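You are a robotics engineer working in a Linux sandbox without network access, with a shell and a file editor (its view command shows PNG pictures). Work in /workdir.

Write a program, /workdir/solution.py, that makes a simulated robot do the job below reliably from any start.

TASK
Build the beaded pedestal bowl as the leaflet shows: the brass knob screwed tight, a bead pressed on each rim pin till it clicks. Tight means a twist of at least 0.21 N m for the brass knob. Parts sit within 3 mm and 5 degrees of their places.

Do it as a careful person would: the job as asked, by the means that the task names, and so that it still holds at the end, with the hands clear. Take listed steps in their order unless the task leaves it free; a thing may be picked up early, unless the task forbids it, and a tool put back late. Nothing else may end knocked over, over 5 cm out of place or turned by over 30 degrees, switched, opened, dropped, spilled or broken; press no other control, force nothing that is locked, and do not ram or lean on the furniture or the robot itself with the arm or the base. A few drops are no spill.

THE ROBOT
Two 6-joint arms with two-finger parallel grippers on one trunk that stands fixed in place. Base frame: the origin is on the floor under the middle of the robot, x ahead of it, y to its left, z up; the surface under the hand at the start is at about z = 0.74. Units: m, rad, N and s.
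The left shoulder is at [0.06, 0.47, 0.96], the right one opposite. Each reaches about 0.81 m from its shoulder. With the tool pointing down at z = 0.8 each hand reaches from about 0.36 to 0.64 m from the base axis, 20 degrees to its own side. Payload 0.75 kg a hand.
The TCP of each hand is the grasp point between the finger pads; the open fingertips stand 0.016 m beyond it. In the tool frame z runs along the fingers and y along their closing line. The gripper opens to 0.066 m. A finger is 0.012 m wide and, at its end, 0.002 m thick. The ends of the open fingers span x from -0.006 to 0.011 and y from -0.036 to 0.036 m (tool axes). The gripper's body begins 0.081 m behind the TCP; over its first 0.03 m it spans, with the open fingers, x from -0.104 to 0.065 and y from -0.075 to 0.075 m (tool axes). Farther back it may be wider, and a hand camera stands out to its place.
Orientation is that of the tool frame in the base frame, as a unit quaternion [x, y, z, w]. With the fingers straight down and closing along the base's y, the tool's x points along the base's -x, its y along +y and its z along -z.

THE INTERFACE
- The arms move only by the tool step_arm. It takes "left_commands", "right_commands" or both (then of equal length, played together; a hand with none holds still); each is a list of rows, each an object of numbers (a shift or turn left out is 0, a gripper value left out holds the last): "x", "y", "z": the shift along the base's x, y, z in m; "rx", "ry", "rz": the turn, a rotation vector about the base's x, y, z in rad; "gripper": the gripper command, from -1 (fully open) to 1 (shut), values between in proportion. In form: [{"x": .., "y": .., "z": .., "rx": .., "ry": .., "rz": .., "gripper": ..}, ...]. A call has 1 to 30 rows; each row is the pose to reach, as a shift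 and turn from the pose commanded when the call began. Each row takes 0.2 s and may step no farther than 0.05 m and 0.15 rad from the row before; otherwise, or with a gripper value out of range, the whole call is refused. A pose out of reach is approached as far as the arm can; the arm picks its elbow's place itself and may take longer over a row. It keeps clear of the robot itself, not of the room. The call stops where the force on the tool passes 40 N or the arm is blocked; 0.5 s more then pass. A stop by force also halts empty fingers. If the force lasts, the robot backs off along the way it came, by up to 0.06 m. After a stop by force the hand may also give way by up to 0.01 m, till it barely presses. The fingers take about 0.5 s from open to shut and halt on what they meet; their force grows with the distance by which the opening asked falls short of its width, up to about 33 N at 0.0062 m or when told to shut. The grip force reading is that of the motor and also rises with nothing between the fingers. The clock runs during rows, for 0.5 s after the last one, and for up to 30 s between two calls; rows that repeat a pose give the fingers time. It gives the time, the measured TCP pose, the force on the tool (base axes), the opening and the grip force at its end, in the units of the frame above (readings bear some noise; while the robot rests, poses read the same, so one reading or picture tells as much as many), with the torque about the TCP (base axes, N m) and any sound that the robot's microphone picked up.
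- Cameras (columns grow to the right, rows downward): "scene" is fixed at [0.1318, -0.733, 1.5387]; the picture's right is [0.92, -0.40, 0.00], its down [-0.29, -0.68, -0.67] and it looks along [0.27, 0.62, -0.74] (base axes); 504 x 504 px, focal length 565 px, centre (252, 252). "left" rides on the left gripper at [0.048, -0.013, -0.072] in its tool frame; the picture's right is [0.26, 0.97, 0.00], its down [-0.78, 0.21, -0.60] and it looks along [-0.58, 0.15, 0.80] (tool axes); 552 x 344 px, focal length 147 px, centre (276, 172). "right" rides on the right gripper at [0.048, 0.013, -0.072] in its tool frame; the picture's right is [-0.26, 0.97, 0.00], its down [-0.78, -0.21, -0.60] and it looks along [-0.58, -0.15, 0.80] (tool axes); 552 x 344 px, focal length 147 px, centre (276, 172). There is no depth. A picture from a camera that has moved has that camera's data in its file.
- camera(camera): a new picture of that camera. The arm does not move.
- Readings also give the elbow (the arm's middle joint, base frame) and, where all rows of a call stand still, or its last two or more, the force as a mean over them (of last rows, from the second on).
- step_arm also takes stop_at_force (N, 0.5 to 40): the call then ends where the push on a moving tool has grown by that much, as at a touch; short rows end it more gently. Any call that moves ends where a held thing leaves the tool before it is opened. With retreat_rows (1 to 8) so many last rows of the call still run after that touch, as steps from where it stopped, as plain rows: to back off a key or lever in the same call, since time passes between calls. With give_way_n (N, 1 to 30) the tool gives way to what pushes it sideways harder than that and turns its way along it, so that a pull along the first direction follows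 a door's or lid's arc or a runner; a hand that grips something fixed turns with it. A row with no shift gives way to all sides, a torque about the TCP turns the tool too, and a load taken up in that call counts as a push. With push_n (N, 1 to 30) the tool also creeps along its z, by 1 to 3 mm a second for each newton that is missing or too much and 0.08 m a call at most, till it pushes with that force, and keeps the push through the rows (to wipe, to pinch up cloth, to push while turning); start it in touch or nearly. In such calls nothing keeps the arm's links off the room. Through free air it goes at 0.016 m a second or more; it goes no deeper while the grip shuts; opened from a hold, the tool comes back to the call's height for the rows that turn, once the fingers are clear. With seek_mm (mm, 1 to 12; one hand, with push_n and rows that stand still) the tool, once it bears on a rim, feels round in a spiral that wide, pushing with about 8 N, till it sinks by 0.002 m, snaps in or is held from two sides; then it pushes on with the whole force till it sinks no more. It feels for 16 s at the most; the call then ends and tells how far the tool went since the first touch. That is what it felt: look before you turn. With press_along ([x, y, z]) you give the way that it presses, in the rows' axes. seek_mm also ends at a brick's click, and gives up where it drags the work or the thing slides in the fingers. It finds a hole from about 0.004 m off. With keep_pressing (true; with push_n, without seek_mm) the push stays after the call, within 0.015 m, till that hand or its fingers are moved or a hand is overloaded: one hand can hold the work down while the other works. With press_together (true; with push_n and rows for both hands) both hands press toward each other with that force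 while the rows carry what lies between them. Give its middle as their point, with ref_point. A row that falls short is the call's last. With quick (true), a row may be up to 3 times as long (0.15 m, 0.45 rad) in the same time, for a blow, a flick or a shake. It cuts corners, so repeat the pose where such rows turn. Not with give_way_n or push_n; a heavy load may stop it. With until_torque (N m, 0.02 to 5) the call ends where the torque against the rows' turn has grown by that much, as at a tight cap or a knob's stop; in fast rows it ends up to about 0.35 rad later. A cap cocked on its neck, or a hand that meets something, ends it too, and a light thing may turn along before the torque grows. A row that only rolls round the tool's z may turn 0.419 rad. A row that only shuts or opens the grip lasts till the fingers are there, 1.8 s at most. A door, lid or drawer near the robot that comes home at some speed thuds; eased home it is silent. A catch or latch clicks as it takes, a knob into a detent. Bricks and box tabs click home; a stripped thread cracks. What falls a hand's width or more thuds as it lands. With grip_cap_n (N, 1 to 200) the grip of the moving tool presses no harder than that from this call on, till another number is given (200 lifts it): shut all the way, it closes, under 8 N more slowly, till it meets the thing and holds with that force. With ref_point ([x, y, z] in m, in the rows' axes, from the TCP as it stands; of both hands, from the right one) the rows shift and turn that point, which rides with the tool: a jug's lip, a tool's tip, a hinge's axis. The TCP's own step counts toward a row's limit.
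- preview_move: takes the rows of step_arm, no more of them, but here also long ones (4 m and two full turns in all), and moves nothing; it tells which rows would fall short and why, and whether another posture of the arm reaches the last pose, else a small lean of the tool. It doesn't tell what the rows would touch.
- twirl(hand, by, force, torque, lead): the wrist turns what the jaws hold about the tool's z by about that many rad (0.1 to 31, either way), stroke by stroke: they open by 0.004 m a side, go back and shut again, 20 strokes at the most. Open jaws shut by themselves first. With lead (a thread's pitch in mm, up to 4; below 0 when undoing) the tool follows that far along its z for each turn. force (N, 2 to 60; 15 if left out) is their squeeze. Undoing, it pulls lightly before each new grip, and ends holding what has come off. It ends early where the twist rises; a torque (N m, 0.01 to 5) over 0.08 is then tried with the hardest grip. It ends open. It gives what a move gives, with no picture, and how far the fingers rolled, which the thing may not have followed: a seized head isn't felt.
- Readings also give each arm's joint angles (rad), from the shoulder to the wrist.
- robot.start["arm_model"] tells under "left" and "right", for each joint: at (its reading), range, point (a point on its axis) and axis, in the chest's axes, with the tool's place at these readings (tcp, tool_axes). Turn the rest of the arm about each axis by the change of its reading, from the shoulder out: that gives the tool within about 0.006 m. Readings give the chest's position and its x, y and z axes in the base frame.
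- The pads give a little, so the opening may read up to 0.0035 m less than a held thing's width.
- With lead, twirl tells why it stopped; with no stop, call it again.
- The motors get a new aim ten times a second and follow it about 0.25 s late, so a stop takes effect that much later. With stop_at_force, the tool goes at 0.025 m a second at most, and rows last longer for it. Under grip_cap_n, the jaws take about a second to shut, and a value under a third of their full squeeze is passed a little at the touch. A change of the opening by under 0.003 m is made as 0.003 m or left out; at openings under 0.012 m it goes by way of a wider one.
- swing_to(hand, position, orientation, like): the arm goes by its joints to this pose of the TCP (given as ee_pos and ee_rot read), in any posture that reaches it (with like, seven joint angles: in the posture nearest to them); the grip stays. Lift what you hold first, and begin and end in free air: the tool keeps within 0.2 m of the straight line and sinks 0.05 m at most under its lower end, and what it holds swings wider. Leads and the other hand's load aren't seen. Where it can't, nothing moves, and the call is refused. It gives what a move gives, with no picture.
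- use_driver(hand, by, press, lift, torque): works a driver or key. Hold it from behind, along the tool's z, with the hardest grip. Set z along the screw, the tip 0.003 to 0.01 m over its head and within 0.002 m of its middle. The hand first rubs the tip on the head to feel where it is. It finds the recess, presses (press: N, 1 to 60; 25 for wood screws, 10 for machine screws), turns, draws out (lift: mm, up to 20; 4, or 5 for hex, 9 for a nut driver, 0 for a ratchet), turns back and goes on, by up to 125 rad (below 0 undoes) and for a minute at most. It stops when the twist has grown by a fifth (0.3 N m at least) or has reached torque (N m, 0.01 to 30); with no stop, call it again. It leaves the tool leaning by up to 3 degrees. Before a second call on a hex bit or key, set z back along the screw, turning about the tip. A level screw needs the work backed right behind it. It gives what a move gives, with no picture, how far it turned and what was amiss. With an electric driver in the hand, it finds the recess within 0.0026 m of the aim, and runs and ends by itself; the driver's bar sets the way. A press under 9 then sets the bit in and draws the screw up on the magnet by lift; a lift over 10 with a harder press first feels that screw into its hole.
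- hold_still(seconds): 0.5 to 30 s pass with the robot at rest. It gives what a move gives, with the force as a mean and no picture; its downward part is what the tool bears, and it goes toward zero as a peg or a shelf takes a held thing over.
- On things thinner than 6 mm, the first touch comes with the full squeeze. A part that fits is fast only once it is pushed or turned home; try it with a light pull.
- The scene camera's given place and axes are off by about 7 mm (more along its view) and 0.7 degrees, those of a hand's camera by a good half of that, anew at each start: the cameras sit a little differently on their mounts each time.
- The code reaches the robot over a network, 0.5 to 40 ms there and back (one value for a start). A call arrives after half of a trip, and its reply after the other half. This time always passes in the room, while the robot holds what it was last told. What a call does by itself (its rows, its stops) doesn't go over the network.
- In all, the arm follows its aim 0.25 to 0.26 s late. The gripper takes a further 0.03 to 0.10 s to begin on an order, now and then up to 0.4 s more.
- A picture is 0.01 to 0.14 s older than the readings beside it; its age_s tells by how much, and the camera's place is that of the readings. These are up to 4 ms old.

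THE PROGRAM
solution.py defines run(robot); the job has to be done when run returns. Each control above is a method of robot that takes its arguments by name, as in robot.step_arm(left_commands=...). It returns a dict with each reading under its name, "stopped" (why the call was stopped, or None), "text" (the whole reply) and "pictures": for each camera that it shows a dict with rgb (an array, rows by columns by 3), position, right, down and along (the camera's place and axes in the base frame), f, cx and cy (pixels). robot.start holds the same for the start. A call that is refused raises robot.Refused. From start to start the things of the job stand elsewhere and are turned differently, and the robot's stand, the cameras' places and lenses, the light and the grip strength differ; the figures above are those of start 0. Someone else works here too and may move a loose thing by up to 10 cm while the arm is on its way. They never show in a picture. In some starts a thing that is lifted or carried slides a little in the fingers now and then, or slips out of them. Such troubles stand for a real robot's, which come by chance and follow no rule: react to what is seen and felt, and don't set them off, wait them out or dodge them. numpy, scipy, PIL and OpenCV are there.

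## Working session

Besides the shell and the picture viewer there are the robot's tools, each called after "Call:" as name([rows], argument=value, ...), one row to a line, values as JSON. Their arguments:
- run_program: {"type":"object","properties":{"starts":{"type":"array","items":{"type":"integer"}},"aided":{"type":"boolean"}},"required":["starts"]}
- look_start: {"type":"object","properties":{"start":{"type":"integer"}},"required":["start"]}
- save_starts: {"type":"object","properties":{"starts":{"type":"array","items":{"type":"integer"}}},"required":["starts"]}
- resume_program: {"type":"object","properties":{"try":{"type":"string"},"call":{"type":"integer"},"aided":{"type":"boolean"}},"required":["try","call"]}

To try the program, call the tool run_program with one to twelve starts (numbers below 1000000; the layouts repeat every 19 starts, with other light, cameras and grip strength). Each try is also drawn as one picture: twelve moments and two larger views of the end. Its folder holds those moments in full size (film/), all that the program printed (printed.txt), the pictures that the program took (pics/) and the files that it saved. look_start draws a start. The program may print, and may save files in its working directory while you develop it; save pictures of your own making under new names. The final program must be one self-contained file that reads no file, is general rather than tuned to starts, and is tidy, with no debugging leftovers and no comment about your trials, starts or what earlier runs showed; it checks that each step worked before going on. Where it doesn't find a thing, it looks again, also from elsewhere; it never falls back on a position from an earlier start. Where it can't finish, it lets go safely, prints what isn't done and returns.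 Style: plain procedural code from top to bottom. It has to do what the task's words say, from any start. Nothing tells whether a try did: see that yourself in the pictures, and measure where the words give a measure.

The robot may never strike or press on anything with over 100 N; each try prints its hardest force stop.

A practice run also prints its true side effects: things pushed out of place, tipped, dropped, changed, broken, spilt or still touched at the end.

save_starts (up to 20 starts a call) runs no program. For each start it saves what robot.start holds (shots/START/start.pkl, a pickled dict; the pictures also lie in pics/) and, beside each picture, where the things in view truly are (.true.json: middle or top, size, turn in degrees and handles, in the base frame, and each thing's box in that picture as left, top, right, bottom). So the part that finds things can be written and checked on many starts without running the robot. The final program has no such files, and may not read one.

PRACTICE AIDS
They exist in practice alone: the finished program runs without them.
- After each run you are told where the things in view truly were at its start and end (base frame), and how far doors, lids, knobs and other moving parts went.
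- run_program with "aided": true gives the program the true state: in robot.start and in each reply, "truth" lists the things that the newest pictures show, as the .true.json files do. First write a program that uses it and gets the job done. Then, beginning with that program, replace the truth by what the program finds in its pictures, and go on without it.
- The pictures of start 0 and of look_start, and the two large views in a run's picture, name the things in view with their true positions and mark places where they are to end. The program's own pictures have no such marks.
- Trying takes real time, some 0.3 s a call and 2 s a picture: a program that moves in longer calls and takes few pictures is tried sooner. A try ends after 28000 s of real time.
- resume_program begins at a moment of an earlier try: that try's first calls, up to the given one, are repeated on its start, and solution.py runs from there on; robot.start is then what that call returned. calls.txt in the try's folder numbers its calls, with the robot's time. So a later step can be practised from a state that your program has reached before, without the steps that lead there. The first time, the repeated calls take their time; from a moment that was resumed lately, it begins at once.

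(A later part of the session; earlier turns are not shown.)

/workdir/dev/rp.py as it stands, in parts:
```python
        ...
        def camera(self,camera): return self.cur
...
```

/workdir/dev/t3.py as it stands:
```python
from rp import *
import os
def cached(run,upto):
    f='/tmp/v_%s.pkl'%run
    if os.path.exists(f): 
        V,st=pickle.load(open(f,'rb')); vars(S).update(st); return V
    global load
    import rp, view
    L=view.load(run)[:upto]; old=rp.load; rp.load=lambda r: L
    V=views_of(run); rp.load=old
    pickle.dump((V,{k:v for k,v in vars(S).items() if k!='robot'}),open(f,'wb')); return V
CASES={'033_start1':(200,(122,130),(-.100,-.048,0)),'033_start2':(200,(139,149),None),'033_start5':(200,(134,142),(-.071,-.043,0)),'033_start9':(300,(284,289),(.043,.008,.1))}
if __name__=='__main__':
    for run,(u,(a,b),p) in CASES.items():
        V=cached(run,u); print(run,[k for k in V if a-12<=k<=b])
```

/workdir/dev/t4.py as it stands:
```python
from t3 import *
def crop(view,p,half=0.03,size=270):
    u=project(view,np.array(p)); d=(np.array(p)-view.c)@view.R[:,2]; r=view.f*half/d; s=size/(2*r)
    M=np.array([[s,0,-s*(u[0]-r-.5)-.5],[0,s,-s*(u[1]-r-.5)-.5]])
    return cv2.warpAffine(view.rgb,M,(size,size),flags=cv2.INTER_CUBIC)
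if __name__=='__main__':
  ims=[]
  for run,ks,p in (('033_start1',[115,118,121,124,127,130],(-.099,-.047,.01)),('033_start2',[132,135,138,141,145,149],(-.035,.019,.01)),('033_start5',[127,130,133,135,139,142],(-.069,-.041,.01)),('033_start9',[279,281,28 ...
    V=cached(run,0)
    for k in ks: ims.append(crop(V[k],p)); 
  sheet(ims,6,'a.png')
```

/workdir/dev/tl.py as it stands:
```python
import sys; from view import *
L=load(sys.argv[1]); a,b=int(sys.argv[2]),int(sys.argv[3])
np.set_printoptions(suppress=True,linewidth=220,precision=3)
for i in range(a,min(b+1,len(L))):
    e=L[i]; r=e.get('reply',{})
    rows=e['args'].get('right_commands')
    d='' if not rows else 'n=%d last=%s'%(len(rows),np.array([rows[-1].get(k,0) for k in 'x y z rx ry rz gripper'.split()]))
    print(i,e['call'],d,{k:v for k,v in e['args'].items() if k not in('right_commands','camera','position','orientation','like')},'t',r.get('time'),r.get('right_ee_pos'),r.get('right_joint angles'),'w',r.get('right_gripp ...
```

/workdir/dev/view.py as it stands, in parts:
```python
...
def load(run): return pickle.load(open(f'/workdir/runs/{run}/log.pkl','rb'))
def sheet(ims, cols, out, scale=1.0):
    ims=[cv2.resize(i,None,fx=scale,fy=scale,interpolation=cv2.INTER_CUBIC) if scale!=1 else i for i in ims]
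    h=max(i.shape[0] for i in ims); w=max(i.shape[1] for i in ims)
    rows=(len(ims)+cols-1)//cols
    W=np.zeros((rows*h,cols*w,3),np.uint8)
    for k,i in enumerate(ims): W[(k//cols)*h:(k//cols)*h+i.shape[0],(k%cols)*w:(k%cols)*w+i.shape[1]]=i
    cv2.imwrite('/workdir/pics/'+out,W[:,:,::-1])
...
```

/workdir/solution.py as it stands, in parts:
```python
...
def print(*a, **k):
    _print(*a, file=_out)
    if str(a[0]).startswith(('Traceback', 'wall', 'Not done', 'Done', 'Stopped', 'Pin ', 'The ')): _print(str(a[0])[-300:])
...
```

Call:
run_program(starts=[1,2,3,5,9,11])

```text
start 1: the program ran to its end; ended at 852 s after 452 calls; force stops 0; side effects: none; picture: runs/034_start1/film.png
truly, at the start (base frame, m): marble plinth middle [0.453, -0.147, 0.801], turned -90.0 degrees; flared foot middle [0.318, -0.022, 0.772], turned -90.0 degrees; wooden collar middle [0.303, -0.117, 0.759], turned -90.0 degrees; fluted dish middle [0.453, 0.108, 0.781], turned -90.0 degrees; brass knob middle [0.303, -0.197, 0.756], turned -90.0 degrees; rim bead middle [0.313, -0.287, 0.766], turned -90.0 degrees; rim bead middle [0.313, -0.339, 0.766], turned -90.0 degrees; rim bead middle [0.313, -0.391, 0.766], turned -90.0 degrees; rim bead middle [0.313, -0.443, 0.766], turned -90.0 degrees; rim bead middle [0.383, -0.287, 0.766], turned -90.0 degrees; rim bead middle [0.383, -0.339, 0.766], turned -90.0 degrees; rim bead middle [0.383, -0.391, 0.766], turned -90.0 degrees; rim bead middle [0.383, -0.443, 0.766], turned -90.0 degrees; rim bead middle [0.453, -0.287, 0.766], turned -90.0 degrees; rim bead middle [0.453, -0.339, 0.766], turned -90.0 degrees; rim bead middle [0.453, -0.391, 0.766], turned -90.0 degrees
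truly, at the end (base frame, m): marble plinth middle [0.452, -0.151, 0.801], turned -94.0 degrees; flared foot middle [0.451, -0.151, 0.79], turned -94.0 degrees; wooden collar middle [0.452, -0.151, 0.829], turned -95.0 degrees; fluted dish middle [0.452, -0.151, 0.877], turned -94.0 degrees; brass knob middle [0.452, -0.151, 0.856], turned -90.0 degrees; rim bead middle [0.313, -0.287, 0.766], turned -90.0 degrees; rim bead middle [0.313, -0.339, 0.766], turned -90.0 degrees; rim bead middle [0.313, -0.391, 0.766], turned -90.0 degrees; rim bead middle [0.476, -0.165, 0.857], turned 98.0 degrees; rim bead middle [0.383, -0.287, 0.766], turned -90.0 degrees; rim bead middle [0.383, -0.339, 0.766], turned -90.0 degrees; rim bead middle [0.383, -0.391, 0.766], turned -90.0 degrees; rim bead middle [0.383, -0.443, 0.766], turned -90.0 degrees; rim bead middle [0.453, -0.287, 0.766], turned -90.0 degrees; rim bead middle [0.453, -0.339, 0.766], turned -90.0 degrees; rim bead middle [0.453, -0.391, 0.766], turned -90.0 degrees
The knob slipped out of the fingers.
The bead slipped out of the fingers.
Pin 1: there is no way to grip the bead.
Not done: bead 1, bead 4, bead 7, bead 10, bead 2, bead 3, bead 5, bead 6, bead 8, bead 9, bead 11, bead 12
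wall 1070 cpu 85

start 2: the program ran to its end; ended at 822 s after 454 calls; force stops 0; side effects: none; picture: runs/034_start2/film.png
truly, at the start (base frame, m): marble plinth middle [0.453, -0.147, 0.801], turned -90.0 degrees; flared foot middle [0.318, -0.022, 0.772], turned -90.0 degrees; wooden collar middle [0.303, -0.117, 0.759], turned -90.0 degrees; fluted dish middle [0.453, 0.108, 0.781], turned -90.0 degrees; brass knob middle [0.303, -0.197, 0.756], turned -90.0 degrees; rim bead middle [0.313, -0.287, 0.766], turned -90.0 degrees; rim bead middle [0.313, -0.339, 0.766], turned -90.0 degrees; rim bead middle [0.313, -0.391, 0.766], turned -90.0 degrees; rim bead middle [0.313, -0.443, 0.766], turned -90.0 degrees; rim bead middle [0.383, -0.287, 0.766], turned -90.0 degrees; rim bead middle [0.383, -0.339, 0.766], turned -90.0 degrees; rim bead middle [0.383, -0.391, 0.766], turned -90.0 degrees; rim bead middle [0.383, -0.443, 0.766], turned -90.0 degrees; rim bead middle [0.453, -0.287, 0.766], turned -90.0 degrees; rim bead middle [0.453, -0.339, 0.766], turned -90.0 degrees; rim bead middle [0.453, -0.391, 0.766], turned -90.0 degrees
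truly, at the end (base frame, m): marble plinth middle [0.451, -0.148, 0.801], turned -93.0 degrees; flared foot middle [0.45, -0.148, 0.79], turned -93.0 degrees; wooden collar middle [0.451, -0.148, 0.829], turned -93.0 degrees; fluted dish middle [0.45, -0.149, 0.877], turned -94.0 degrees; brass knob middle [0.451, -0.148, 0.856], turned -92.0 degrees; rim bead middle [0.313, -0.287, 0.766], turned -90.0 degrees; rim bead middle [0.313, -0.339, 0.766], turned -90.0 degrees; rim bead middle [0.313, -0.391, 0.766], turned -90.0 degrees; rim bead middle [0.383, -0.287, 0.766], turned -90.0 degrees; rim bead middle [0.383, -0.339, 0.766], turned -90.0 degrees; rim bead middle [0.383, -0.391, 0.766], turned -90.0 degrees; rim bead middle [0.383, -0.443, 0.766], turned -88.0 degrees; rim bead middle [0.453, -0.287, 0.766], turned -90.0 degrees; rim bead middle [0.453, -0.339, 0.766], turned -90.0 degrees; rim bead middle [0.453, -0.391, 0.766], turned -90.0 degrees; rim bead middle [0.453, -0.443, 0.766], turned -90.0 degrees
The bead slipped out of the fingers.
Pin 1: the bead did not click.
Not done: bead 1, bead 4, bead 7, bead 10, bead 2, bead 3, bead 5, bead 6, bead 8, bead 9, bead 11, bead 12
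wall 1175 cpu 72

start 3: the program ran to its end; ended at 893 s after 483 calls; force stops 0; side effects: pb bead4 is still touched; picture: runs/034_start3/film.png
truly, at the start (base frame, m): marble plinth middle [0.449, -0.132, 0.801], turned -88.0 degrees; flared foot middle [0.31, -0.011, 0.772], turned -88.0 degrees; wooden collar middle [0.298, -0.106, 0.759], turned -88.0 degrees; fluted dish middle [0.441, 0.123, 0.781], turned -88.0 degrees; brass knob middle [0.3, -0.186, 0.756], turned -88.0 degrees; rim bead middle [0.313, -0.276, 0.766], turned -88.0 degrees; rim bead middle [0.314, -0.328, 0.766], turned -88.0 degrees; rim bead middle [0.316, -0.38, 0.766], turned -88.0 degrees; rim bead middle [0.317, -0.432, 0.766], turned -88.0 degrees; rim bead middle [0.383, -0.274, 0.766], turned -88.0 degrees; rim bead middle [0.384, -0.326, 0.766], turned -88.0 degrees; rim bead middle [0.386, -0.378, 0.766], turned -88.0 degrees; rim bead middle [0.387, -0.43, 0.766], turned -88.0 degrees; rim bead middle [0.453, -0.272, 0.766], turned -88.0 degrees; rim bead middle [0.454, -0.324, 0.766], turned -88.0 degrees; rim bead middle [0.456, -0.376, 0.766], turned -88.0 degrees
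truly, at the end (base frame, m): marble plinth middle [0.448, -0.133, 0.801], turned -89.0 degrees; flared foot middle [0.447, -0.133, 0.79], turned -89.0 degrees; wooden collar middle [0.447, -0.133, 0.829], turned -89.0 degrees; fluted dish middle [0.447, -0.133, 0.877], turned -86.0 degrees; brass knob middle [0.448, -0.133, 0.856], turned -64.0 degrees; rim bead middle [0.313, -0.276, 0.766], turned -88.0 degrees; rim bead middle [0.314, -0.328, 0.766], turned -88.0 degrees; rim bead middle [0.368, -0.139, 0.909], turned -92.0 degrees; rim bead middle [0.085, 0.045, 0.15], turned -100.0 degrees; rim bead middle [0.383, -0.274, 0.766], turned -88.0 degrees; rim bead middle [0.384, -0.326, 0.766], turned -88.0 degrees; rim bead middle [0.386, -0.378, 0.766], turned -88.0 degrees; rim bead middle [0.526, -0.127, 0.909], turned -162.0 degrees; rim bead middle [0.452, -0.272, 0.766], turned -88.0 degrees; rim bead middle [0.454, -0.324, 0.766], turned -88.0 degrees; rim bead middle [0.456, -0.376, 0.766], turned -88.0 degrees
The bead slipped out of the fingers.
The bead slipped out of the fingers.
The bead slipped out of the fingers.
Not done: bead 10, bead 2, bead 3, bead 5, bead 6, bead 8, bead 9, bead 11, bead 12
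wall 1329 cpu 66

start 5: the program ran to its end; ended at 1006 s after 539 calls; force stops 0; side effects: none; picture: runs/034_start5/film.png
truly, at the start (base frame, m): marble plinth middle [0.453, -0.147, 0.801], turned -90.0 degrees; flared foot middle [0.318, -0.022, 0.772], turned -90.0 degrees; wooden collar middle [0.303, -0.117, 0.759], turned -90.0 degrees; fluted dish middle [0.453, 0.108, 0.781], turned -90.0 degrees; brass knob middle [0.303, -0.197, 0.756], turned -90.0 degrees; rim bead middle [0.313, -0.287, 0.766], turned -90.0 degrees; rim bead middle [0.313, -0.339, 0.766], turned -90.0 degrees; rim bead middle [0.313, -0.391, 0.766], turned -90.0 degrees; rim bead middle [0.313, -0.443, 0.766], turned -90.0 degrees; rim bead middle [0.383, -0.287, 0.766], turned -90.0 degrees; rim bead middle [0.383, -0.339, 0.766], turned -90.0 degrees; rim bead middle [0.383, -0.391, 0.766], turned -90.0 degrees; rim bead middle [0.383, -0.443, 0.766], turned -90.0 degrees; rim bead middle [0.453, -0.287, 0.766], turned -90.0 degrees; rim bead middle [0.453, -0.339, 0.766], turned -90.0 degrees; rim bead middle [0.453, -0.391, 0.766], turned -90.0 degrees
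truly, at the end (base frame, m): marble plinth middle [0.455, -0.149, 0.801], turned -96.0 degrees; flared foot middle [0.455, -0.148, 0.79], turned -96.0 degrees; wooden collar middle [0.455, -0.148, 0.829], turned -95.0 degrees; fluted dish middle [0.454, -0.148, 0.877], turned -95.0 degrees; brass knob middle [0.455, -0.149, 0.856], turned 16.0 degrees; rim bead middle [0.313, -0.287, 0.766], turned -90.0 degrees; rim bead middle [0.313, -0.339, 0.766], turned -90.0 degrees; rim bead middle [0.313, -0.391, 0.766], turned -90.0 degrees; rim bead middle [0.124, -0.119, 0.056], turned 143.0 degrees; rim bead middle [0.383, -0.287, 0.766], turned -90.0 degrees; rim bead middle [0.383, -0.339, 0.766], turned -90.0 degrees; rim bead middle [0.383, -0.391, 0.766], turned -90.0 degrees; rim bead middle [0.533, -0.155, 0.909], turned -84.0 degrees; rim bead middle [0.453, -0.287, 0.766], turned -90.0 degrees; rim bead middle [0.453, -0.339, 0.766], turned -90.0 degrees; rim bead middle [0.453, -0.391, 0.766], turned -90.0 degrees
The knob slipped out of the fingers.
The bead slipped out of the fingers.
Not done: bead 7, bead 10, bead 2, bead 3, bead 5, bead 6, bead 8, bead 9, bead 11, bead 12
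wall 1413 cpu 71

start 9: the program ran to its end; ended at 304 s after 180 calls; force stops 0; side effects: none; picture: runs/034_start9/film.png
truly, at the start (base frame, m): marble plinth middle [0.453, -0.147, 0.801], turned -90.0 degrees; flared foot middle [0.318, -0.022, 0.772], turned -90.0 degrees; wooden collar middle [0.303, -0.117, 0.759], turned -90.0 degrees; fluted dish middle [0.453, 0.108, 0.781], turned -90.0 degrees; brass knob middle [0.303, -0.197, 0.756], turned -90.0 degrees; rim bead middle [0.313, -0.287, 0.766], turned -90.0 degrees; rim bead middle [0.313, -0.339, 0.766], turned -90.0 degrees; rim bead middle [0.313, -0.391, 0.766], turned -90.0 degrees; rim bead middle [0.313, -0.443, 0.766], turned -90.0 degrees; rim bead middle [0.383, -0.287, 0.766], turned -90.0 degrees; rim bead middle [0.383, -0.339, 0.766], turned -90.0 degrees; rim bead middle [0.383, -0.391, 0.766], turned -90.0 degrees; rim bead middle [0.383, -0.443, 0.766], turned -90.0 degrees; rim bead middle [0.453, -0.287, 0.766], turned -90.0 degrees; rim bead middle [0.453, -0.339, 0.766], turned -90.0 degrees; rim bead middle [0.453, -0.391, 0.766], turned -90.0 degrees
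truly, at the end (base frame, m): marble plinth middle [0.453, -0.147, 0.801], turned -90.0 degrees; flared foot middle [0.453, -0.147, 0.79], turned -90.0 degrees; wooden collar middle [0.453, -0.147, 0.829], turned -90.0 degrees; fluted dish middle [0.454, -0.147, 0.878], turned -89.0 degrees; brass knob middle [0.366, -0.2, 0.76], turned -79.0 degrees; rim bead middle [0.313, -0.287, 0.766], turned -90.0 degrees; rim bead middle [0.313, -0.339, 0.766], turned -90.0 degrees; rim bead middle [0.313, -0.391, 0.766], turned -90.0 degrees; rim bead middle [0.313, -0.443, 0.766], turned -90.0 degrees; rim bead middle [0.383, -0.287, 0.766], turned -90.0 degrees; rim bead middle [0.383, -0.339, 0.766], turned -90.0 degrees; rim bead middle [0.383, -0.391, 0.766], turned -90.0 degrees; rim bead middle [0.383, -0.443, 0.766], turned -90.0 degrees; rim bead middle [0.453, -0.287, 0.766], turned -90.0 degrees; rim bead middle [0.453, -0.339, 0.766], turned -90.0 degrees; rim bead middle [0.453, -0.391, 0.766], turned -90.0 degrees
The dish slipped out of the fingers.
The knob slipped out of the fingers.
Stopped: there is no way to grip the knob.
Not done: knob, bead 1, bead 4, bead 7, bead 10, bead 2, bead 3, bead 5, bead 6, bead 8, bead 9, bead 11, bead 12
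wall 327 cpu 34

start 11: the program ran to its end; ended at 708 s after 391 calls; force stops 0; side effects: none; picture: runs/034_start11/film.png
truly, at the start (base frame, m): marble plinth middle [0.453, -0.147, 0.801], turned -90.0 degrees; flared foot middle [0.318, -0.022, 0.772], turned -90.0 degrees; wooden collar middle [0.303, -0.117, 0.759], turned -90.0 degrees; fluted dish middle [0.453, 0.108, 0.781], turned -90.0 degrees; brass knob middle [0.303, -0.197, 0.756], turned -90.0 degrees; rim bead middle [0.313, -0.287, 0.766], turned -90.0 degrees; rim bead middle [0.313, -0.339, 0.766], turned -90.0 degrees; rim bead middle [0.313, -0.391, 0.766], turned -90.0 degrees; rim bead middle [0.313, -0.443, 0.766], turned -90.0 degrees; rim bead middle [0.383, -0.287, 0.766], turned -90.0 degrees; rim bead middle [0.383, -0.339, 0.766], turned -90.0 degrees; rim bead middle [0.383, -0.391, 0.766], turned -90.0 degrees; rim bead middle [0.383, -0.443, 0.766], turned -90.0 degrees; rim bead middle [0.453, -0.287, 0.766], turned -90.0 degrees; rim bead middle [0.453, -0.339, 0.766], turned -90.0 degrees; rim bead middle [0.453, -0.391, 0.766], turned -90.0 degrees
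truly, at the end (base frame, m): marble plinth middle [0.453, -0.148, 0.801], turned -91.0 degrees; flared foot middle [0.453, -0.148, 0.79], turned -91.0 degrees; wooden collar middle [0.453, -0.147, 0.829], turned -92.0 degrees; fluted dish middle [0.454, -0.147, 0.877], turned -91.0 degrees; brass knob middle [0.453, -0.148, 0.856], turned -33.0 degrees; rim bead middle [0.313, -0.287, 0.766], turned -90.0 degrees; rim bead middle [0.313, -0.339, 0.766], turned -90.0 degrees; rim bead middle [0.313, -0.391, 0.766], turned -90.0 degrees; rim bead middle [0.532, -0.149, 0.909], turned -152.0 degrees; rim bead middle [0.383, -0.287, 0.766], turned -90.0 degrees; rim bead middle [0.383, -0.339, 0.766], turned -90.0 degrees; rim bead middle [0.383, -0.391, 0.766], turned -90.0 degrees; rim bead middle [0.456, -0.068, 0.909], turned -135.0 degrees; rim bead middle [0.453, -0.287, 0.766], turned -90.0 degrees; rim bead middle [0.453, -0.339, 0.766], turned -90.0 degrees; rim bead middle [0.453, -0.391, 0.766], turned -90.0 degrees
The bead slipped out of the fingers.
Not done: bead 7, bead 10, bead 2, bead 3, bead 5, bead 6, bead 8, bead 9, bead 11, bead 12
wall 1005 cpu 44
```

```bash
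cd /workdir/dev; python sum.py 034 | cut -c1-210 | grep -v "Not done\|injected slip"
```

```text
== 034_start1
  INJ drop knob tcp base [0.3102, -0.1982, 0.961]
  The knob slipped out of the fingers.
  fell_into_place False [-98. -48. 195.] #115
  places_round knob [-98. -48.   0.] -> [[-99, -49, 0]] #125
  fit_any_way None #134
  places_round knob [ 50.   0. 100.] -> [] #141
  places_round knob [-70. -20.   0.] -> [[-32, -66, 0]] #149
  fit_any_way 3 views centre [-33.  -66.1  11.4] axis [0.   0.05 1.  ] sw -0.37 out 0.99 ring nan pins nan n 214 #158
  search knob centre [-33.  -66.1  11.4] axis [0.   0.05 1.  ] #158
  plan_rest tcp [-61. 147.  21.] lean [ -9. -29.] tilt 5 #171
  places_round knob [-55. 147.   0.] -> [[-56, 146, 0]] #187
  fit_any_way 3 views centre [-54.5 147.5  11.2] axis [0.03 0.01 1.  ] sw -0.40 out 1.00 ring nan pins nan n 215 #196
  search knob centre [-54.5 147.5  11.2] axis [0.03 0.01 1.  ] #196
  INJ drop bead tcp base [0.4424, -0.2255, 0.954]
  The bead slipped out of the fingers.
  fell_into_place False [ 41. -72. 195.] #333
  places_round bead [ 41. -72.   0.] -> [[28, -109, 0], [28, -109, 10]] #343
  fit_any_way 3 views centre [  29.2 -107.7   10.4] axis [0.   0.02 1.  ] sw -0.19 out 1.00 ring 1.00 pins nan n 263 #351
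  search bead centre [  29.2 -107.7   10.4] axis [0.   0.02 1.  ] #351
  plan_rest tcp [-63. 147.  18.] lean [ -9. -34.] tilt 1 #361
  places_round bead [-55. 145.   0.] -> [[-56, 144, 0], [-56, 144, 10]] #382
  fit_any_way 3 views centre [-54.7 145.6  10.2] axis [ 0.01 -0.    1.  ] sw -0.17 out 1.00 ring 0.96 pins nan n 262 #392
  search bead centre [-54.7 145.6  10.2] axis [ 0.01 -0.    1.  ] #392
  bead d[0.9 0.1 2.7] T[-0.7 -0.4 -9.7]
  confirm bead False p [131.1  -9.7 152.5] tilt [ 0. -0.] sw 0.19 out 0.50 ring nan pins nan n 36 #426
  confirm bead False p [129.7  -6.  152.5] tilt [-0.  0.] sw 0.04 out 0.49 ring nan pins nan n 41 #428
  confirm bead False p [127.7 -11.3 152.5] tilt [-0. -0.] sw -0.20 out 0.46 ring nan pins nan n 33 #430
  places_round bead [128.  -9.   0.] -> [] #437
  places_round bead [ 49.  -3. 100.] -> [[74, -17, 100]] #444
  fit_any_way 3 views centre [ 73.5 -17.1 110.9] axis [ 0.97  0.24 -0.01] sw -0.17 out 0.93 ring 0.69 pins nan n 210 #450
  search bead centre [ 73.5 -17.1 110.9] axis [ 0.97  0.24 -0.01] #450
  Pin 1: there is no way to grip the bead.
  snaps [] withstands ['0.38'] ['wall 1070']
== 034_start11
  INJ moved knob (-0.046, 0.014, 0.0)
  collar d[0.4 0.2 0.8] T[-0.4 -0.9 -6.5]
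  confirm knob False p [-100.7  -47.5   -0. ] tilt [-0.  0.] sw -0.29 out 0.38 ring nan pins nan n 27 #129
  places_round knob [-100.  -50.    0.] -> [[-44, 15, 0]] #139
  fit_any_way 3 views centre [-44.4  15.8  11.4] axis [0.02 0.02 1.  ] sw -0.30 out 1.00 ring nan pins nan n 215 #150
  search knob centre [-44.4  15.8  11.4] axis [0.02 0.02 1.  ] #150
  plan_rest tcp [-80. 148.  19.] lean [-11. -28.] tilt 4 #160
  places_round knob [-78. 146.   0.] -> [[-79, 148, 0]] #177
  fit_any_way 3 views centre [-77.7 147.1  11.3] axis [0.03 0.   1.  ] sw -0.39 out 1.00 ring nan pins nan n 216 #185
  search knob centre [-77.7 147.1  11.3] axis [0.03 0.   1.  ] #185
  bead d[3.1 0.2 3.6] 
  INJ drop bead tcp base [0.5331, -0.1534, 0.9381]
  The bead slipped out of the fingers.
  fell_into_place True [131.  -1. 152.] #351
  snaps [11.3, 9.9] withstands ['0.37'] ['wall 1005']
== 034_start2
  INJ moved knob (-0.035, 0.02, 0.0)
  foot d[0.1 0.1 0.8] T[ 0.1 0.2 -4.7]
  confirm knob False p [-100.3  -47.6    0. ] tilt [-0.  0.] sw -0.11 out 0.39 ring nan pins nan n 28 #124
  places_round knob [-100.  -50.    0.] -> [[-35, 18, 0]] #134
  fit_any_way 3 views centre [-34.9  19.2  11.6] axis [0.01 0.01 1.  ] sw -0.34 out 1.00 ring nan pins nan n 214 #145
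  search knob centre [-34.9  19.2  11.6] axis [0.01 0.01 1.  ] #145
  plan_rest tcp [-60. 147.  21.] lean [-16. -36.] tilt 6 #155
  places_round knob [-56. 148.   0.] -> [[-57, 150, 0]] #170
  fit_any_way 3 views centre [-56.3 148.8  11.2] axis [-0.02  0.    1.  ] sw -0.34 out 1.00 ring nan pins nan n 215 #179
  search knob centre [-56.3 148.8  11.2] axis [-0.02  0.    1.  ] #179
  INJ drop bead tcp base [0.3462, -0.4696, 0.9102]
  The bead slipped out of the fingers.
  fell_into_place False [ -58. -319.  142.] #307
  places_round bead [ -58. -319.    0.] -> [[-41, -305, 0], [-41, -302, 10]] #318
  fit_any_way 3 views centre [ -40.6 -304.6   10.3] axis [0.04 0.02 1.  ] sw -0.13 out 0.99 ring 1.00 pins nan n 262 #326
  search bead centre [ -40.6 -304.6   10.3] axis [0.04 0.02 1.  ] #326
  plan_rest tcp [-109.   89.   20.] lean [ 4. -4.] tilt 1 #336
  places_round bead [-109.   86.    0.] -> [[-110, 88, 0], [-113, 88, 10]] #351
  fit_any_way 3 views centre [-109.    86.5   10.1] axis [-0.02  0.06  1.  ] sw -0.10 out 0.98 ring 0.92 pins nan n 255 #360
  search bead centre [-109.    86.5   10.1] axis [-0.02  0.06  1.  ] #360
  Pin 1: the bead did not click.
  snaps [] withstands ['0.35'] ['wall 1175']
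== 034_start3
  dish d[3.  3.9 5. ] T[-0.5 -1.2 -5.6]
  INJ drop bead tcp base [0.3451, -0.4409, 0.8594]
  The bead slipped out of the fingers.
  fell_into_place False [ -71. -306.   91.] #251
  places_round bead [ -71. -306.    0.] -> [[-42, -337, 0], [-42, -337, 10]] #262
  fit_any_way 3 views centre [ -43.9 -336.3   11.4] axis [-0.86  0.01  0.51] sw -0.13 out 0.97 ring 1.00 pins nan n 231 #270
  search bead centre [ -43.9 -336.3   11.4] axis [-0.86  0.01  0.51] #270
  plan_rest tcp [-111.   88.   21.] lean [-15. -26.] tilt 28 #281
  INJ drop bead tcp base [0.3547, -0.4712, 0.8985]
  The bead slipped out of the fingers.
  fell_into_place False [ -42. -338.  138.] #284
  places_round bead [ -42. -338.    0.] -> [[-7, -339, 0], [-7, -336, 10]] #294
  fit_any_way 3 views centre [  -6.6 -339.6   11.1] axis [-0.53  0.03  0.85] sw -0.04 out 0.98 ring 1.00 pins nan n 238 #303
  search bead centre [  -6.6 -339.6   11.1] axis [-0.53  0.03  0.85] #303
  plan_rest tcp [-113.   93.   20.] lean [-22. -11.] tilt 14 #312
  INJ drop bead tcp base [0.2784, -0.0532, 0.788]
  The bead slipped out of the fingers.
  fell_into_place False [-112.   85.   24.] #317
  places_round bead [-112.   85.    0.] -> [] #328
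  places_round bead [ 50.  -0. 100.] -> [] #335
  places_round bead [-70. -20.   0.] -> [] #343
  places_round bead [-70. 260.   0.] -> [] #352
  places_round bead [ 90. -20.   0.] -> [] #360
  places_round bead [ 90. 260.   0.] -> [] #369
  places_round bead [ -70. -300.    0.] -> [] #380
  places_round bead [  90. -300.    0.] -> [] #388
  search None #388
  snaps [8.3, 14.3, 16.0] withstands ['0.34'] ['wall 1329']
== 034_start5
  dish d[0.2 2.2 1.7] T[-0. -0.8 -5.6]
  confirm knob False p [-100.8  -47.1   -0. ] tilt [-0.  0.] sw -0.09 out 0.48 ring nan pins nan n 31 #112
  places_round knob [-100.  -50.    0.] -> [[-104, -105, 0]] #122
  fit_any_way 3 views centre [-104.8 -102.7   11.5] axis [0.01 0.02 1.  ] sw -0.39 out 0.98 ring nan pins nan n 212 #131
  search knob centre [-104.8 -102.7   11.5] axis [0.01 0.02 1.  ] #131
  INJ drop knob tcp base [0.3468, -0.2262, 0.9583]
  The knob slipped out of the fingers.
  fell_into_place False [-57. -81. 193.] #143
  places_round knob [-57. -81.   0.] -> [[-91, -91, 0]] #154
  fit_any_way 3 views centre [-92.4 -90.9  11.3] axis [0.01 0.01 1.  ] sw -0.46 out 1.00 ring nan pins nan n 215 #164
  search knob centre [-92.4 -90.9  11.3] axis [0.01 0.01 1.  ] #164
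  knob d[0.1 0.3 0.8] T[ 0.1 -1.8 -4.8]
  INJ drop bead tcp base [0.3523, -0.4767, 0.9567]
  The bead slipped out of the fingers.
  fell_into_place False [ -52. -323.  194.] #303
  places_round bead [ -52. -323.    0.] -> [[-41, -303, 0], [-41, -303, 10]] #312
  fit_any_way 3 views centre [ -38.4 -303.8   11.4] axis [-0.68 -0.1   0.72] sw -0.30 out 0.88 ring 0.96 pins nan n 233 #320
  search bead centre [ -38.4 -303.8   11.4] axis [-0.68 -0.1   0.72] #320
  plan_rest tcp [-63. 144.  17.] lean [  5. -34.] tilt 5 #330
  !! None thud tcp [-156.4  133.7  197.7] w 36.4 F [-0.2, -0.2, -3.9]  #338
  places_round bead [-66. 144.   0.] -> [] #348
  places_round bead [ 50.  -0. 100.] -> [] #356
  places_round bead [-70. 260.   0.] -> [] #364
  places_round bead [-70. -20.   0.] -> [] #373
  places_round bead [ 90. 260.   0.] -> [[224, 388, 4]] #382
  places_round bead [ 90. -20.   0.] -> [] #390
  places_round bead [ -70. -300.    0.] -> [] #401
  places_round bead [  90. -300.    0.] -> [] #409
  search None #409
  confirm bead False p [ -17.2 -294.7   10. ] tilt [0. 0.] sw 0.12 out 0.97 ring 0.19 pins nan n 73 #412
  places_round bead [ -20. -296.    0.] -> [[-18, -294, 10]] #421
  fit_any_way 3 views centre [ -17.2 -294.9   21.1] axis [0.35 0.17 0.92] sw -0.05 out 0.94 ring 0.96 pins nan n 250 #430
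  search bead centre [ -17.2 -294.9   21.1] axis [0.35 0.17 0.92] #430
  plan_rest tcp [-54. 146.  20.] lean [  7. -14.] tilt 1 #443
  places_round bead [-55. 144.   0.] -> [[-53, 143, 0], [-56, 143, 10]] #458
  fit_any_way 3 views centre [-54.5 143.6  10.1] axis [ 0.03 -0.01  1.  ] sw -0.16 out 1.00 ring 0.96 pins nan n 262 #467
  search bead centre [-54.5 143.6  10.1] axis [ 0.03 -0.01  1.  ] #467
  bead d[0.6 0.1 0.8] T[ 0.6 -0.5 -6.3]
  snaps [13.3, 18.2] withstands ['0.30'] ['wall 1413']
== 034_start9
  collar d[1.1 0.1 0.3] T[-0.7 -1.1 -8.5]
  INJ drop dish tcp base [0.422, -0.0092, 0.9207]
  The dish slipped out of the fingers.
  fell_into_place False [ 37. 205. 124.] #92
  places_round dish [ 37. 205.   0.] -> [[36, 204, 0]] #99
  fit_any_way 3 views centre [ 37.4 202.8  54.9] axis [-0.  0.  1.] sw -0.19 out 0.96 ring 0.90 pins 0.87 n 568 #105
  search dish centre [ 37.4 202.8  54.9] axis [-0.  0.  1.] #105
  INJ drop knob tcp base [0.4247, -0.1851, 0.9584]
  The knob slipped out of the fingers.
  fell_into_place False [ 26. -40. 190.] #158
  places_round knob [ 26. -40.   0.] -> [[-35, -50, 0]] #168
  fit_any_way 3 views centre [-38.2 -52.8  14.4] axis [-0.99 -0.14  0.02] sw -0.48 out 1.00 ring nan pins nan n 162 #178
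  search knob centre [-38.2 -52.8  14.4] axis [-0.99 -0.14  0.02] #178
  Stopped: there is no way to grip the knob.
  snaps [] withstands [] ['wall 327']
```

```bash
cd /workdir/dev; grep -A32 "search bead centre \[-54.7" ../runs/034_start1/trace.txt | cut -c1-190; echo; grep -A45 "search bead centre \[-109" ../runs/034_start2/trace.txt | cut -c1-190
```

```text
search bead centre [-54.7 145.6  10.2] axis [ 0.01 -0.    1.  ] #392
plan_grip bead lean [ -0. -17.] yaw -2 #392
confirm bead True p [-55.  145.7   0.2] tilt [ 0.7 -0.1] sw -0.08 out 1.00 ring 0.94 pins nan n 87 #395
confirm bead True p [-55.1 145.7   0.1] tilt [ 0.7 -0.1] sw -0.12 out 1.00 ring 0.88 pins nan n 86 #397
settle miss [-0.2  0.3 -0.2] step [-0.3 -1.9  1.3] tcp [-55.3 146.   20.1] w 36.0 F [-1.1, -2.7, 0.6]  #400
see_held True held [ 5.3 -0.1 19.3] tilt [ 1.9 -0.6] last sw -0.15 out 0.87 ring 0.75 pins nan n 38 #403
plan_pin pin 0 lean [  3. -18.] yaw 13 #403
see_held True held [ 5.3  0.  19.3] tilt [0.5 0.7] last sw 0.26 out 1.00 ring 0.69 pins nan n 39 #406
see_stack True yaw -4.4 p [49.1 -4.1 96.2] tilt [ 0.1 -0. ] sw -0.37 out 1.00 ring 0.88 pins 1.00 n 102 #406
see_held True held [ 4.4 -0.1 21.8] tilt [2.1 0.1] last sw -0.03 out 0.39 ring 0.00 pins nan n 17 #408
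see_held True held [ 4.4 -0.1 22. ] tilt [1.2 0. ] last sw 0.08 out 1.00 ring 1.00 pins nan n 46 #410
see_stack False yaw -17.2 p [46.7 -0.9 95.6] tilt [ 0. -0.] sw -0.29 out 0.47 ring 0.31 pins 0.00 n 27 #410
settle miss [0.1 0.3 3. ] step [ 5.3 -0.9  0.4] tcp [124.2 -10.  191.7] w 20.2 F [9.4, 6.8, 0.5]  #412
thread_on True hole [-0.7 -0.4 -9.7] tcp [123.8 -10.4 179. ] w 20.2 F [-2.3, -2.7, -0.3]  #413
let_go tcp [123.  -11.2 177.1] w 36.2 F [-5.7, -4.6, -0.2]  #414
see_stack True yaw -4.4 p [49.2 -3.2 94.7] tilt [-0.1  0.1] sw -0.03 out 0.94 ring 1.00 pins 0.66 n 84 #417
settle miss [ 0.9  0.3 17. ] step [29.5  0.9  1.4] tcp [127.2 -13.8 205.9] w 0.0 F [2.8, 2.2, 2.5]  #420
press_bead pin 0 t 788 #423
confirm bead False p [131.1  -9.7 152.5] tilt [ 0. -0.] sw 0.19 out 0.50 ring nan pins nan n 36 #426
confirm bead False p [129.7  -6.  152.5] tilt [-0.  0.] sw 0.04 out 0.49 ring nan pins nan n 41 #428
confirm bead False p [127.7 -11.3 152.5] tilt [-0. -0.] sw -0.20 out 0.46 ring nan pins nan n 33 #430
places_round bead [128.  -9.   0.] -> [] #437
places_round bead [ 49.  -3. 100.] -> [[74, -17, 100]] #444
fit_any_way 3 views centre [ 73.5 -17.1 110.9] axis [ 0.97  0.24 -0.01] sw -0.17 out 0.93 ring 0.69 pins nan n 210 #450
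search bead centre [ 73.5 -17.1 110.9] axis [ 0.97  0.24 -0.01] #450
plan_grip bead None #450
plan_grip bead None #450
Pin 1: there is no way to grip the bead.
CHECKPOINT bead0 call 451
Not done: bead 1, bead 4, bead 7, bead 10, bead 2, bead 3, bead 5, bead 6, bead 8, bead 9, bead 11, bead 12
wall 1070 cpu 85

search bead centre [-109.    86.5   10.1] axis [-0.02  0.06  1.  ] #360
plan_grip bead lean [14. -6.] yaw -105 #360
confirm bead True p [-108.9   86.2    0.2] tilt [-1.   3.4] sw -0.15 out 1.00 ring 0.75 pins nan n 84 #364
confirm bead True p [-108.8   86.1    0.1] tilt [-1.   3.4] sw -0.26 out 0.99 ring 1.00 pins nan n 87 #366
settle miss [-0.2 -0.   0.1] step [ 0.4 -1.8 -1.1] tcp [-111.    81.5   18.9] w 35.9 F [-1.7, -2.1, -3.3]  #370
see_held True held [ 0.2 -0.3 19.9] tilt [-0.2  0.9] last sw -0.10 out 1.00 ring 1.00 pins nan n 45 #373
plan_pin pin 0 lean [13. -9.] yaw -120 #373
see_held True held [ 0.3 -0.4 19.8] tilt [ 0.5 -0.7] last sw 0.18 out 0.90 ring 1.00 pins nan n 42 #376
see_stack True yaw -3.5 p [49.1 -1.3 95.3] tilt [-0.  -0.1] sw -0.42 out 0.96 ring 1.00 pins 0.94 n 100 #376
see_held True held [ 0.4 -0.4 19.7] tilt [0.3 0.2] last sw 0.23 out 1.00 ring 1.00 pins nan n 45 #378
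see_held True held [ 0.4 -0.5 19.7] tilt [0.1 0.1] last sw 0.16 out 1.00 ring 1.00 pins nan n 45 #380
see_stack True yaw -3.4 p [48.5 -1.6 95.2] tilt [-0.  0.] sw -0.18 out 0.97 ring 0.95 pins 0.92 n 69 #380
settle miss [0.  0.2 3. ] step [ 5.2 -0.6 -0.5] tcp [124.7 -10.8 188.4] w 20.8 F [0.2, 0.8, 0.4]  #384
thread_on True hole [ -0.8  -0.6 -11. ] tcp [124.3 -11.3 174.6] w 20.8 F [-4.8, -3.2, 0.8]  #385
let_go tcp [124.1 -10.7 174.5] w 36.7 F [-0.8, -0.4, 1.6]  #386
see_stack True yaw -3.3 p [49.  -0.5 94.9] tilt [-0.  0.] sw -0.11 out 0.97 ring 0.95 pins 0.96 n 72 #389
settle miss [-0.3  0.4 11.2] step [19.8 -2.5 -3. ] tcp [126.   -9.2 200.2] w 0.0 F [1.4, 1.1, 1.7]  #390
press_bead pin 0 t 752 #401
confirm bead True p [124.7  -5.1 152.5] tilt [0. 0.] sw -0.64 out 0.89 ring nan pins nan n 75 #403
see_stack True yaw -3.6 p [49.2 -0.2 94.8] tilt [0. 0.] sw -0.15 out 0.94 ring 1.00 pins 0.96 n 82 #405
settle miss [ 0.2 -0.1 16. ] step [28.   0.7 -2.6] tcp [126.4 -10.1 204.9] w 0.0 F [-3.5, -3.2, -0.7]  #406
press_bead pin 0 t 772 #417
confirm bead True p [124.8  -4.9 152.5] tilt [0. 0.] sw -0.63 out 0.89 ring nan pins nan n 73 #419
see_stack True yaw -3.7 p [48.9 -0.3 94.8] tilt [-0.  0.] sw -0.15 out 0.94 ring 1.00 pins 0.90 n 81 #421
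settle miss [ 1.1  0.2 16.4] step [28.3  1.7  1.6] tcp [126.9 -10.  205.3] w 0.0 F [-1.1, -1.3, -0.4]  #423
press_bead pin 0 t 794 #434
confirm bead True p [124.2  -5.5 152.5] tilt [ 0. -0.] sw -0.64 out 0.94 ring nan pins nan n 75 #436
see_stack True yaw -3.9 p [48.7 -0.1 94.7] tilt [0. 0.] sw -0.17 out 0.94 ring 1.00 pins 0.97 n 83 #438
settle miss [ 0.8 -0.2 17.6] step [30.7  2.8 -0.9] tcp [126.4 -10.6 206.5] w 0.0 F [1.9, 1.9, 2.5]  #439
press_bead pin 0 t 815 #450
confirm bead True p [124.2  -5.6 152.5] tilt [ 0. -0.] sw -0.62 out 0.90 ring nan pins nan n 74 #452
Pin 1: the bead did not click.
CHECKPOINT bead0 call 453
Not done: bead 1, bead 4, bead 7, bead 10, bead 2, bead 3, bead 5, bead 6, bead 8, bead 9, bead 11, bead 12
wall 1175 cpu 72
```

```bash
cd /workdir/dev; cat > t9.py <<'E'
from t4 import *
ims=[]
for run,ks,p in (('034_start1',[406,408,410,417,426,428],(.128,-.008,.168)),('034_start2',[378,380,389,403,419,452],(.127,-.006,.166))):
    V=cached(run,1000)
    for k in ks: ims.append(crop(V[k],p,0.035)); cv2.putText(ims[-1],str(k),(4,16),0,0.6,(255,0,0),2)
sheet(ims,6,'a.png')
E
python t9.py; python tl.py 034_start2 389 402 | cut -c1-250;  python tl.py 034_start1 406 416 | cut -c1-250
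```

```text
389 camera  {} t None None None w None F None   
390 step_arm n=6 last=[-0.     0.001  0.     0.004  0.001 -0.     0.   ] {} t 741.1 [0.5304, -0.1622, 0.943] [0.592, 0.625, 0.0, 1.044, -0.033, 1.272, 1.489] w 0.0 F [1.4, 1.1, 1.7]   
391 step_arm n=6 last=[-0.    -0.    -0.013 -0.013  0.019  0.     0.   ] {} t 742.9 [0.5299, -0.1627, 0.9329] [0.592, 0.641, 0.0, 1.047, -0.033, 1.269, 1.489] w 0.0 F [-2.7, -1.9, 1.7]   
392 step_arm n=2 last=[-0.002 -0.001 -0.003 -0.004  0.01  -0.003  0.   ] {} t 743.8 [0.5291, -0.163, 0.9315] [0.592, 0.644, 0.0, 1.047, -0.033, 1.274, 1.489] w 0.0 F [-4.6, -4.6, 2.2]   
393 step_arm n=2 last=[-0.002 -0.001 -0.009 -0.013  0.021  0.001  0.   ] {} t 744.8 [0.5293, -0.1631, 0.9315] [0.59, 0.648, 0.0, 1.04, -0.033, 1.281, 1.489] w 0.0 F [-5.2, -3.9, 7.7]   
394 step_arm n=2 last=[-0.002 -0.001 -0.007 -0.011  0.018 -0.001  0.   ] {} t 745.7 [0.5294, -0.1632, 0.9314] [0.588, 0.649, 0.0, 1.038, -0.03, 1.281, 1.491] w 0.0 F [-2.9, -2.5, 14.1]   
395 step_arm n=2 last=[-0.002 -0.001 -0.007 -0.007  0.017 -0.003  0.   ] {} t 746.6 [0.5297, -0.1632, 0.9311] [0.588, 0.649, 0.0, 1.038, -0.03, 1.281, 1.494] w 0.0 F [4.8, 2.1, 19.4]   
396 step_arm n=2 last=[-0.002 -0.001 -0.007 -0.009  0.015 -0.003  0.   ] {} t 747.6 [0.5298, -0.1633, 0.9311] [0.588, 0.649, 0.0, 1.038, -0.03, 1.281, 1.496] w 0.0 F [4.5, 2.9, 23.7]   
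397 step_arm n=2 last=[-0.002 -0.001 -0.007 -0.01   0.015 -0.002  0.   ] {} t 748.5 [0.5296, -0.1637, 0.9311] [0.586, 0.649, 0.0, 1.037, -0.024, 1.285, 1.494] w 0.0 F [-0.3, -1.1, 27.9]   
398 step_arm n=2 last=[-0.002 -0.001 -0.007 -0.007  0.02  -0.001  0.   ] {} t 749.5 [0.5298, -0.1642, 0.9312] [0.585, 0.649, 0.0, 1.037, -0.019, 1.286, 1.496] w 0.0 F [-1.2, -3.0, 30.1]   
399 step_arm n=2 last=[-0.002 -0.001 -0.007 -0.006  0.018 -0.005  0.   ] {} t 750.4 [0.5299, -0.1644, 0.9312] [0.583, 0.651, 0.0, 1.037, -0.019, 1.286, 1.496] w 0.0 F [-3.6, -3.6, 33.5]   
400 step_arm n=2 last=[-0.003 -0.001 -0.007 -0.01   0.016 -0.     0.   ] {} t 751.3 [0.5299, -0.1647, 0.9312] [0.583, 0.651, 0.0, 1.037, -0.016, 1.288, 1.501] w 0.0 F [-4.2, -4.0, 37.7]   
401 step_arm n=3 last=[ 0.018  0.012  0.101  0.108 -0.16  -0.006  0.   ] {} t 752.5 [0.5275, -0.1615, 0.9515] [0.588, 0.641, 0.0, 0.986, -0.014, 1.346, 1.504] w 0.0 F [0.0, 0.0, -4.0]   
402 step_arm n=12 last=[-0.01  -0.    -0.002 -0.372 -0.167  1.011 -1.   ] {} t 755.6 [0.5186, -0.1592, 0.9535] [0.667, 0.581, 0.0, 1.1, -0.209, 1.262, 0.565] w 0.0656 F [9.3, 6.9, 0.3]   
406 camera  {} t None None None w None F None   
407 step_arm n=5 last=[ 0.114 -0.009 -0.019 -0.014  0.017 -0.006  0.   ] {} t 766.2 [0.5304, -0.1551, 0.949] [0.67, 0.572, 0.0, 1.147, -0.255, 1.148, 0.468] w 0.0202 F [-3.1, -2.7, 1.3]   
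408 camera  {} t None None None w None F None   
409 step_arm n=3 last=[-0.003  0.002  0.011  0.016 -0.06   0.011  0.   ] {} t 767.5 [0.5294, -0.1537, 0.945] [0.679, 0.555, 0.0, 1.199, -0.278, 1.089, 0.485] w 0.0202 F [9.8, 6.8, 0.4]   
410 camera  {} t None None None w None F None   
411 step_arm n=6 last=[-0.003  0.    -0.001  0.002  0.014 -0.004  0.   ] {} t 769.5 [0.5264, -0.1543, 0.9442] [0.681, 0.552, 0.0, 1.204, -0.272, 1.096, 0.492] w 0.0202 F [7.6, 6.0, -0.6]   
412 step_arm n=6 last=[ 0.001  0.     0.001  0.001 -0.007  0.002  0.   ] {} t 771.2 [0.5278, -0.1537, 0.9447] [0.681, 0.55, 0.0, 1.206, -0.278, 1.086, 0.494] w 0.0202 F [9.4, 6.8, 0.5]   
413 step_arm n=7 last=[-0.    -0.    -0.028 -0.031  0.038  0.     0.   ] {} t 773.2 [0.5274, -0.1541, 0.9321] [0.681, 0.572, 0.0, 1.206, -0.278, 1.086, 0.492] w 0.0202 F [-2.3, -2.7, -0.3]   
414 step_arm n=1 last=[ 0.     0.     0.     0.     0.     0.    -0.106] {} t 774.1 [0.5268, -0.155, 0.9303] [0.681, 0.576, 0.0, 1.206, -0.278, 1.093, 0.492] w 0.0362 F [-5.7, -4.6, -0.2]   
415 step_arm n=2 last=[-0.01  -0.002  0.048  0.019 -0.021 -0.009  0.   ] {} t 775.0 [0.5165, -0.1565, 0.9614] [0.691, 0.52, 0.0, 1.197, -0.276, 1.155, 0.49] w 0.0362 F [0.1, 0.6, -3.6]   
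416 step_arm n=13 last=[ 0.012 -0.006 -0.029  0.45   0.201 -1.139  1.   ] {} t 778.2 [0.5276, -0.1596, 0.9532] [0.613, 0.595, 0.0, 1.07, -0.077, 1.25, 1.564] w 0.0 F [-0.5, 0.1, 2.0]   
```

View /workdir/pics/a.png

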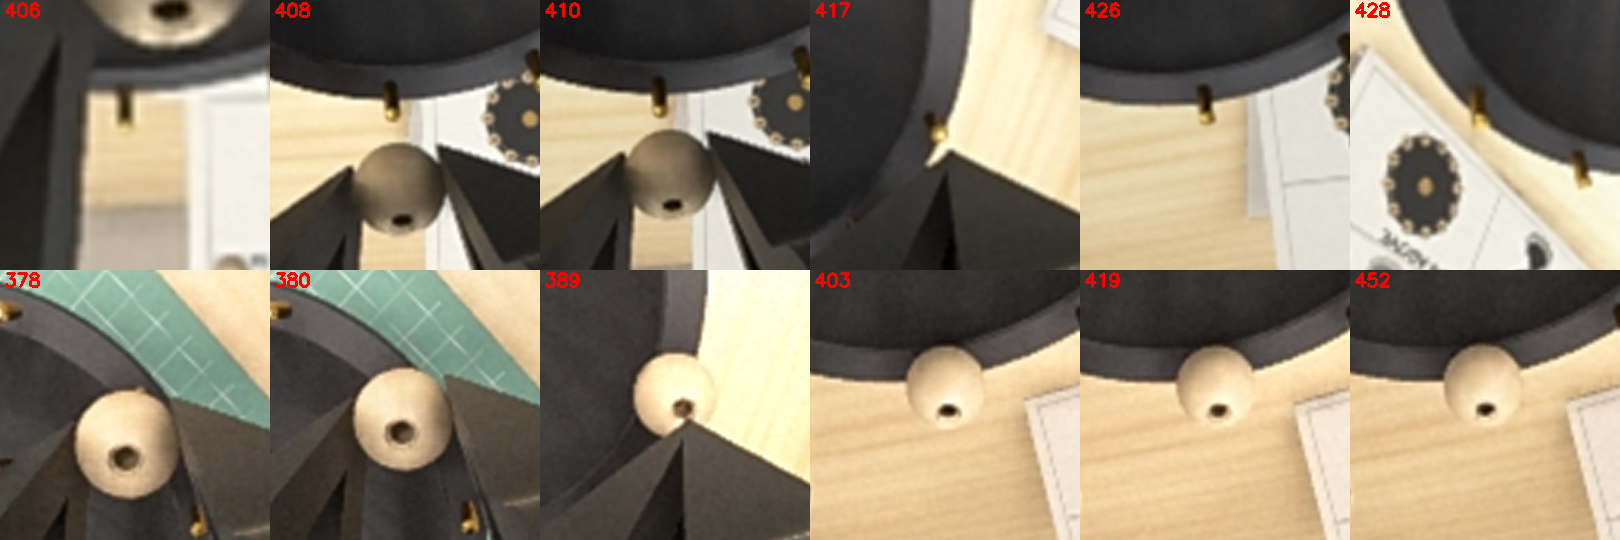

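```bash
cd /workdir; sed -n 408,418p runs/034_start1/calls.txt | cut -c1-120; sed -n 386,392p runs/034_start2/calls.txt | cut -c1-120; cat > dev/probe.py <<'E'
import pickle, os, numpy as np
def run(robot):
    s=int(os.getcwd().split('start')[-1].split('_')[0])
    name,a,b={1:('034_start1',411,416),2:('034_start2',385,392)}[s]
    L=pickle.load(open('/workdir/runs/%s/log.pkl'%name,'rb'))
    def show(tag):
        r=robot.camera(camera='right')
        print(tag,[(t['name'][-4:],t['centre'],t['tilt'],t['yaw']) for t in r['truth'] if t['centre'][2]>0.85 and 'knob' not in t['name'] and t['name'][-4:] in('bead','dish')])
    print(robot.start['right_ee_pos']); show('start')
    for i in range(a,b):
        if L[i]['call']=='camera': continue
        r=getattr(robot,L[i]['call'])(**L[i]['args']); show('%d %s'%(i,r['right_ee_pos']))
E
cp dev/probe.py solution.py
```

```text
408 767.5 s step_arm
409 767.5 s camera
410 769.5 s step_arm
411 771.2 s step_arm
412 773.2 s step_arm
413 774.1 s step_arm
414 775.0 s step_arm
415 778.2 s step_arm
416 778.2 s camera
417 780.1 s step_arm
418 781.8 s step_arm
386 735.5 s step_arm
387 736.5 s step_arm
388 739.3 s step_arm
389 739.3 s camera
390 741.1 s step_arm
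391 742.9 s step_arm
392 743.8 s step_arm
```

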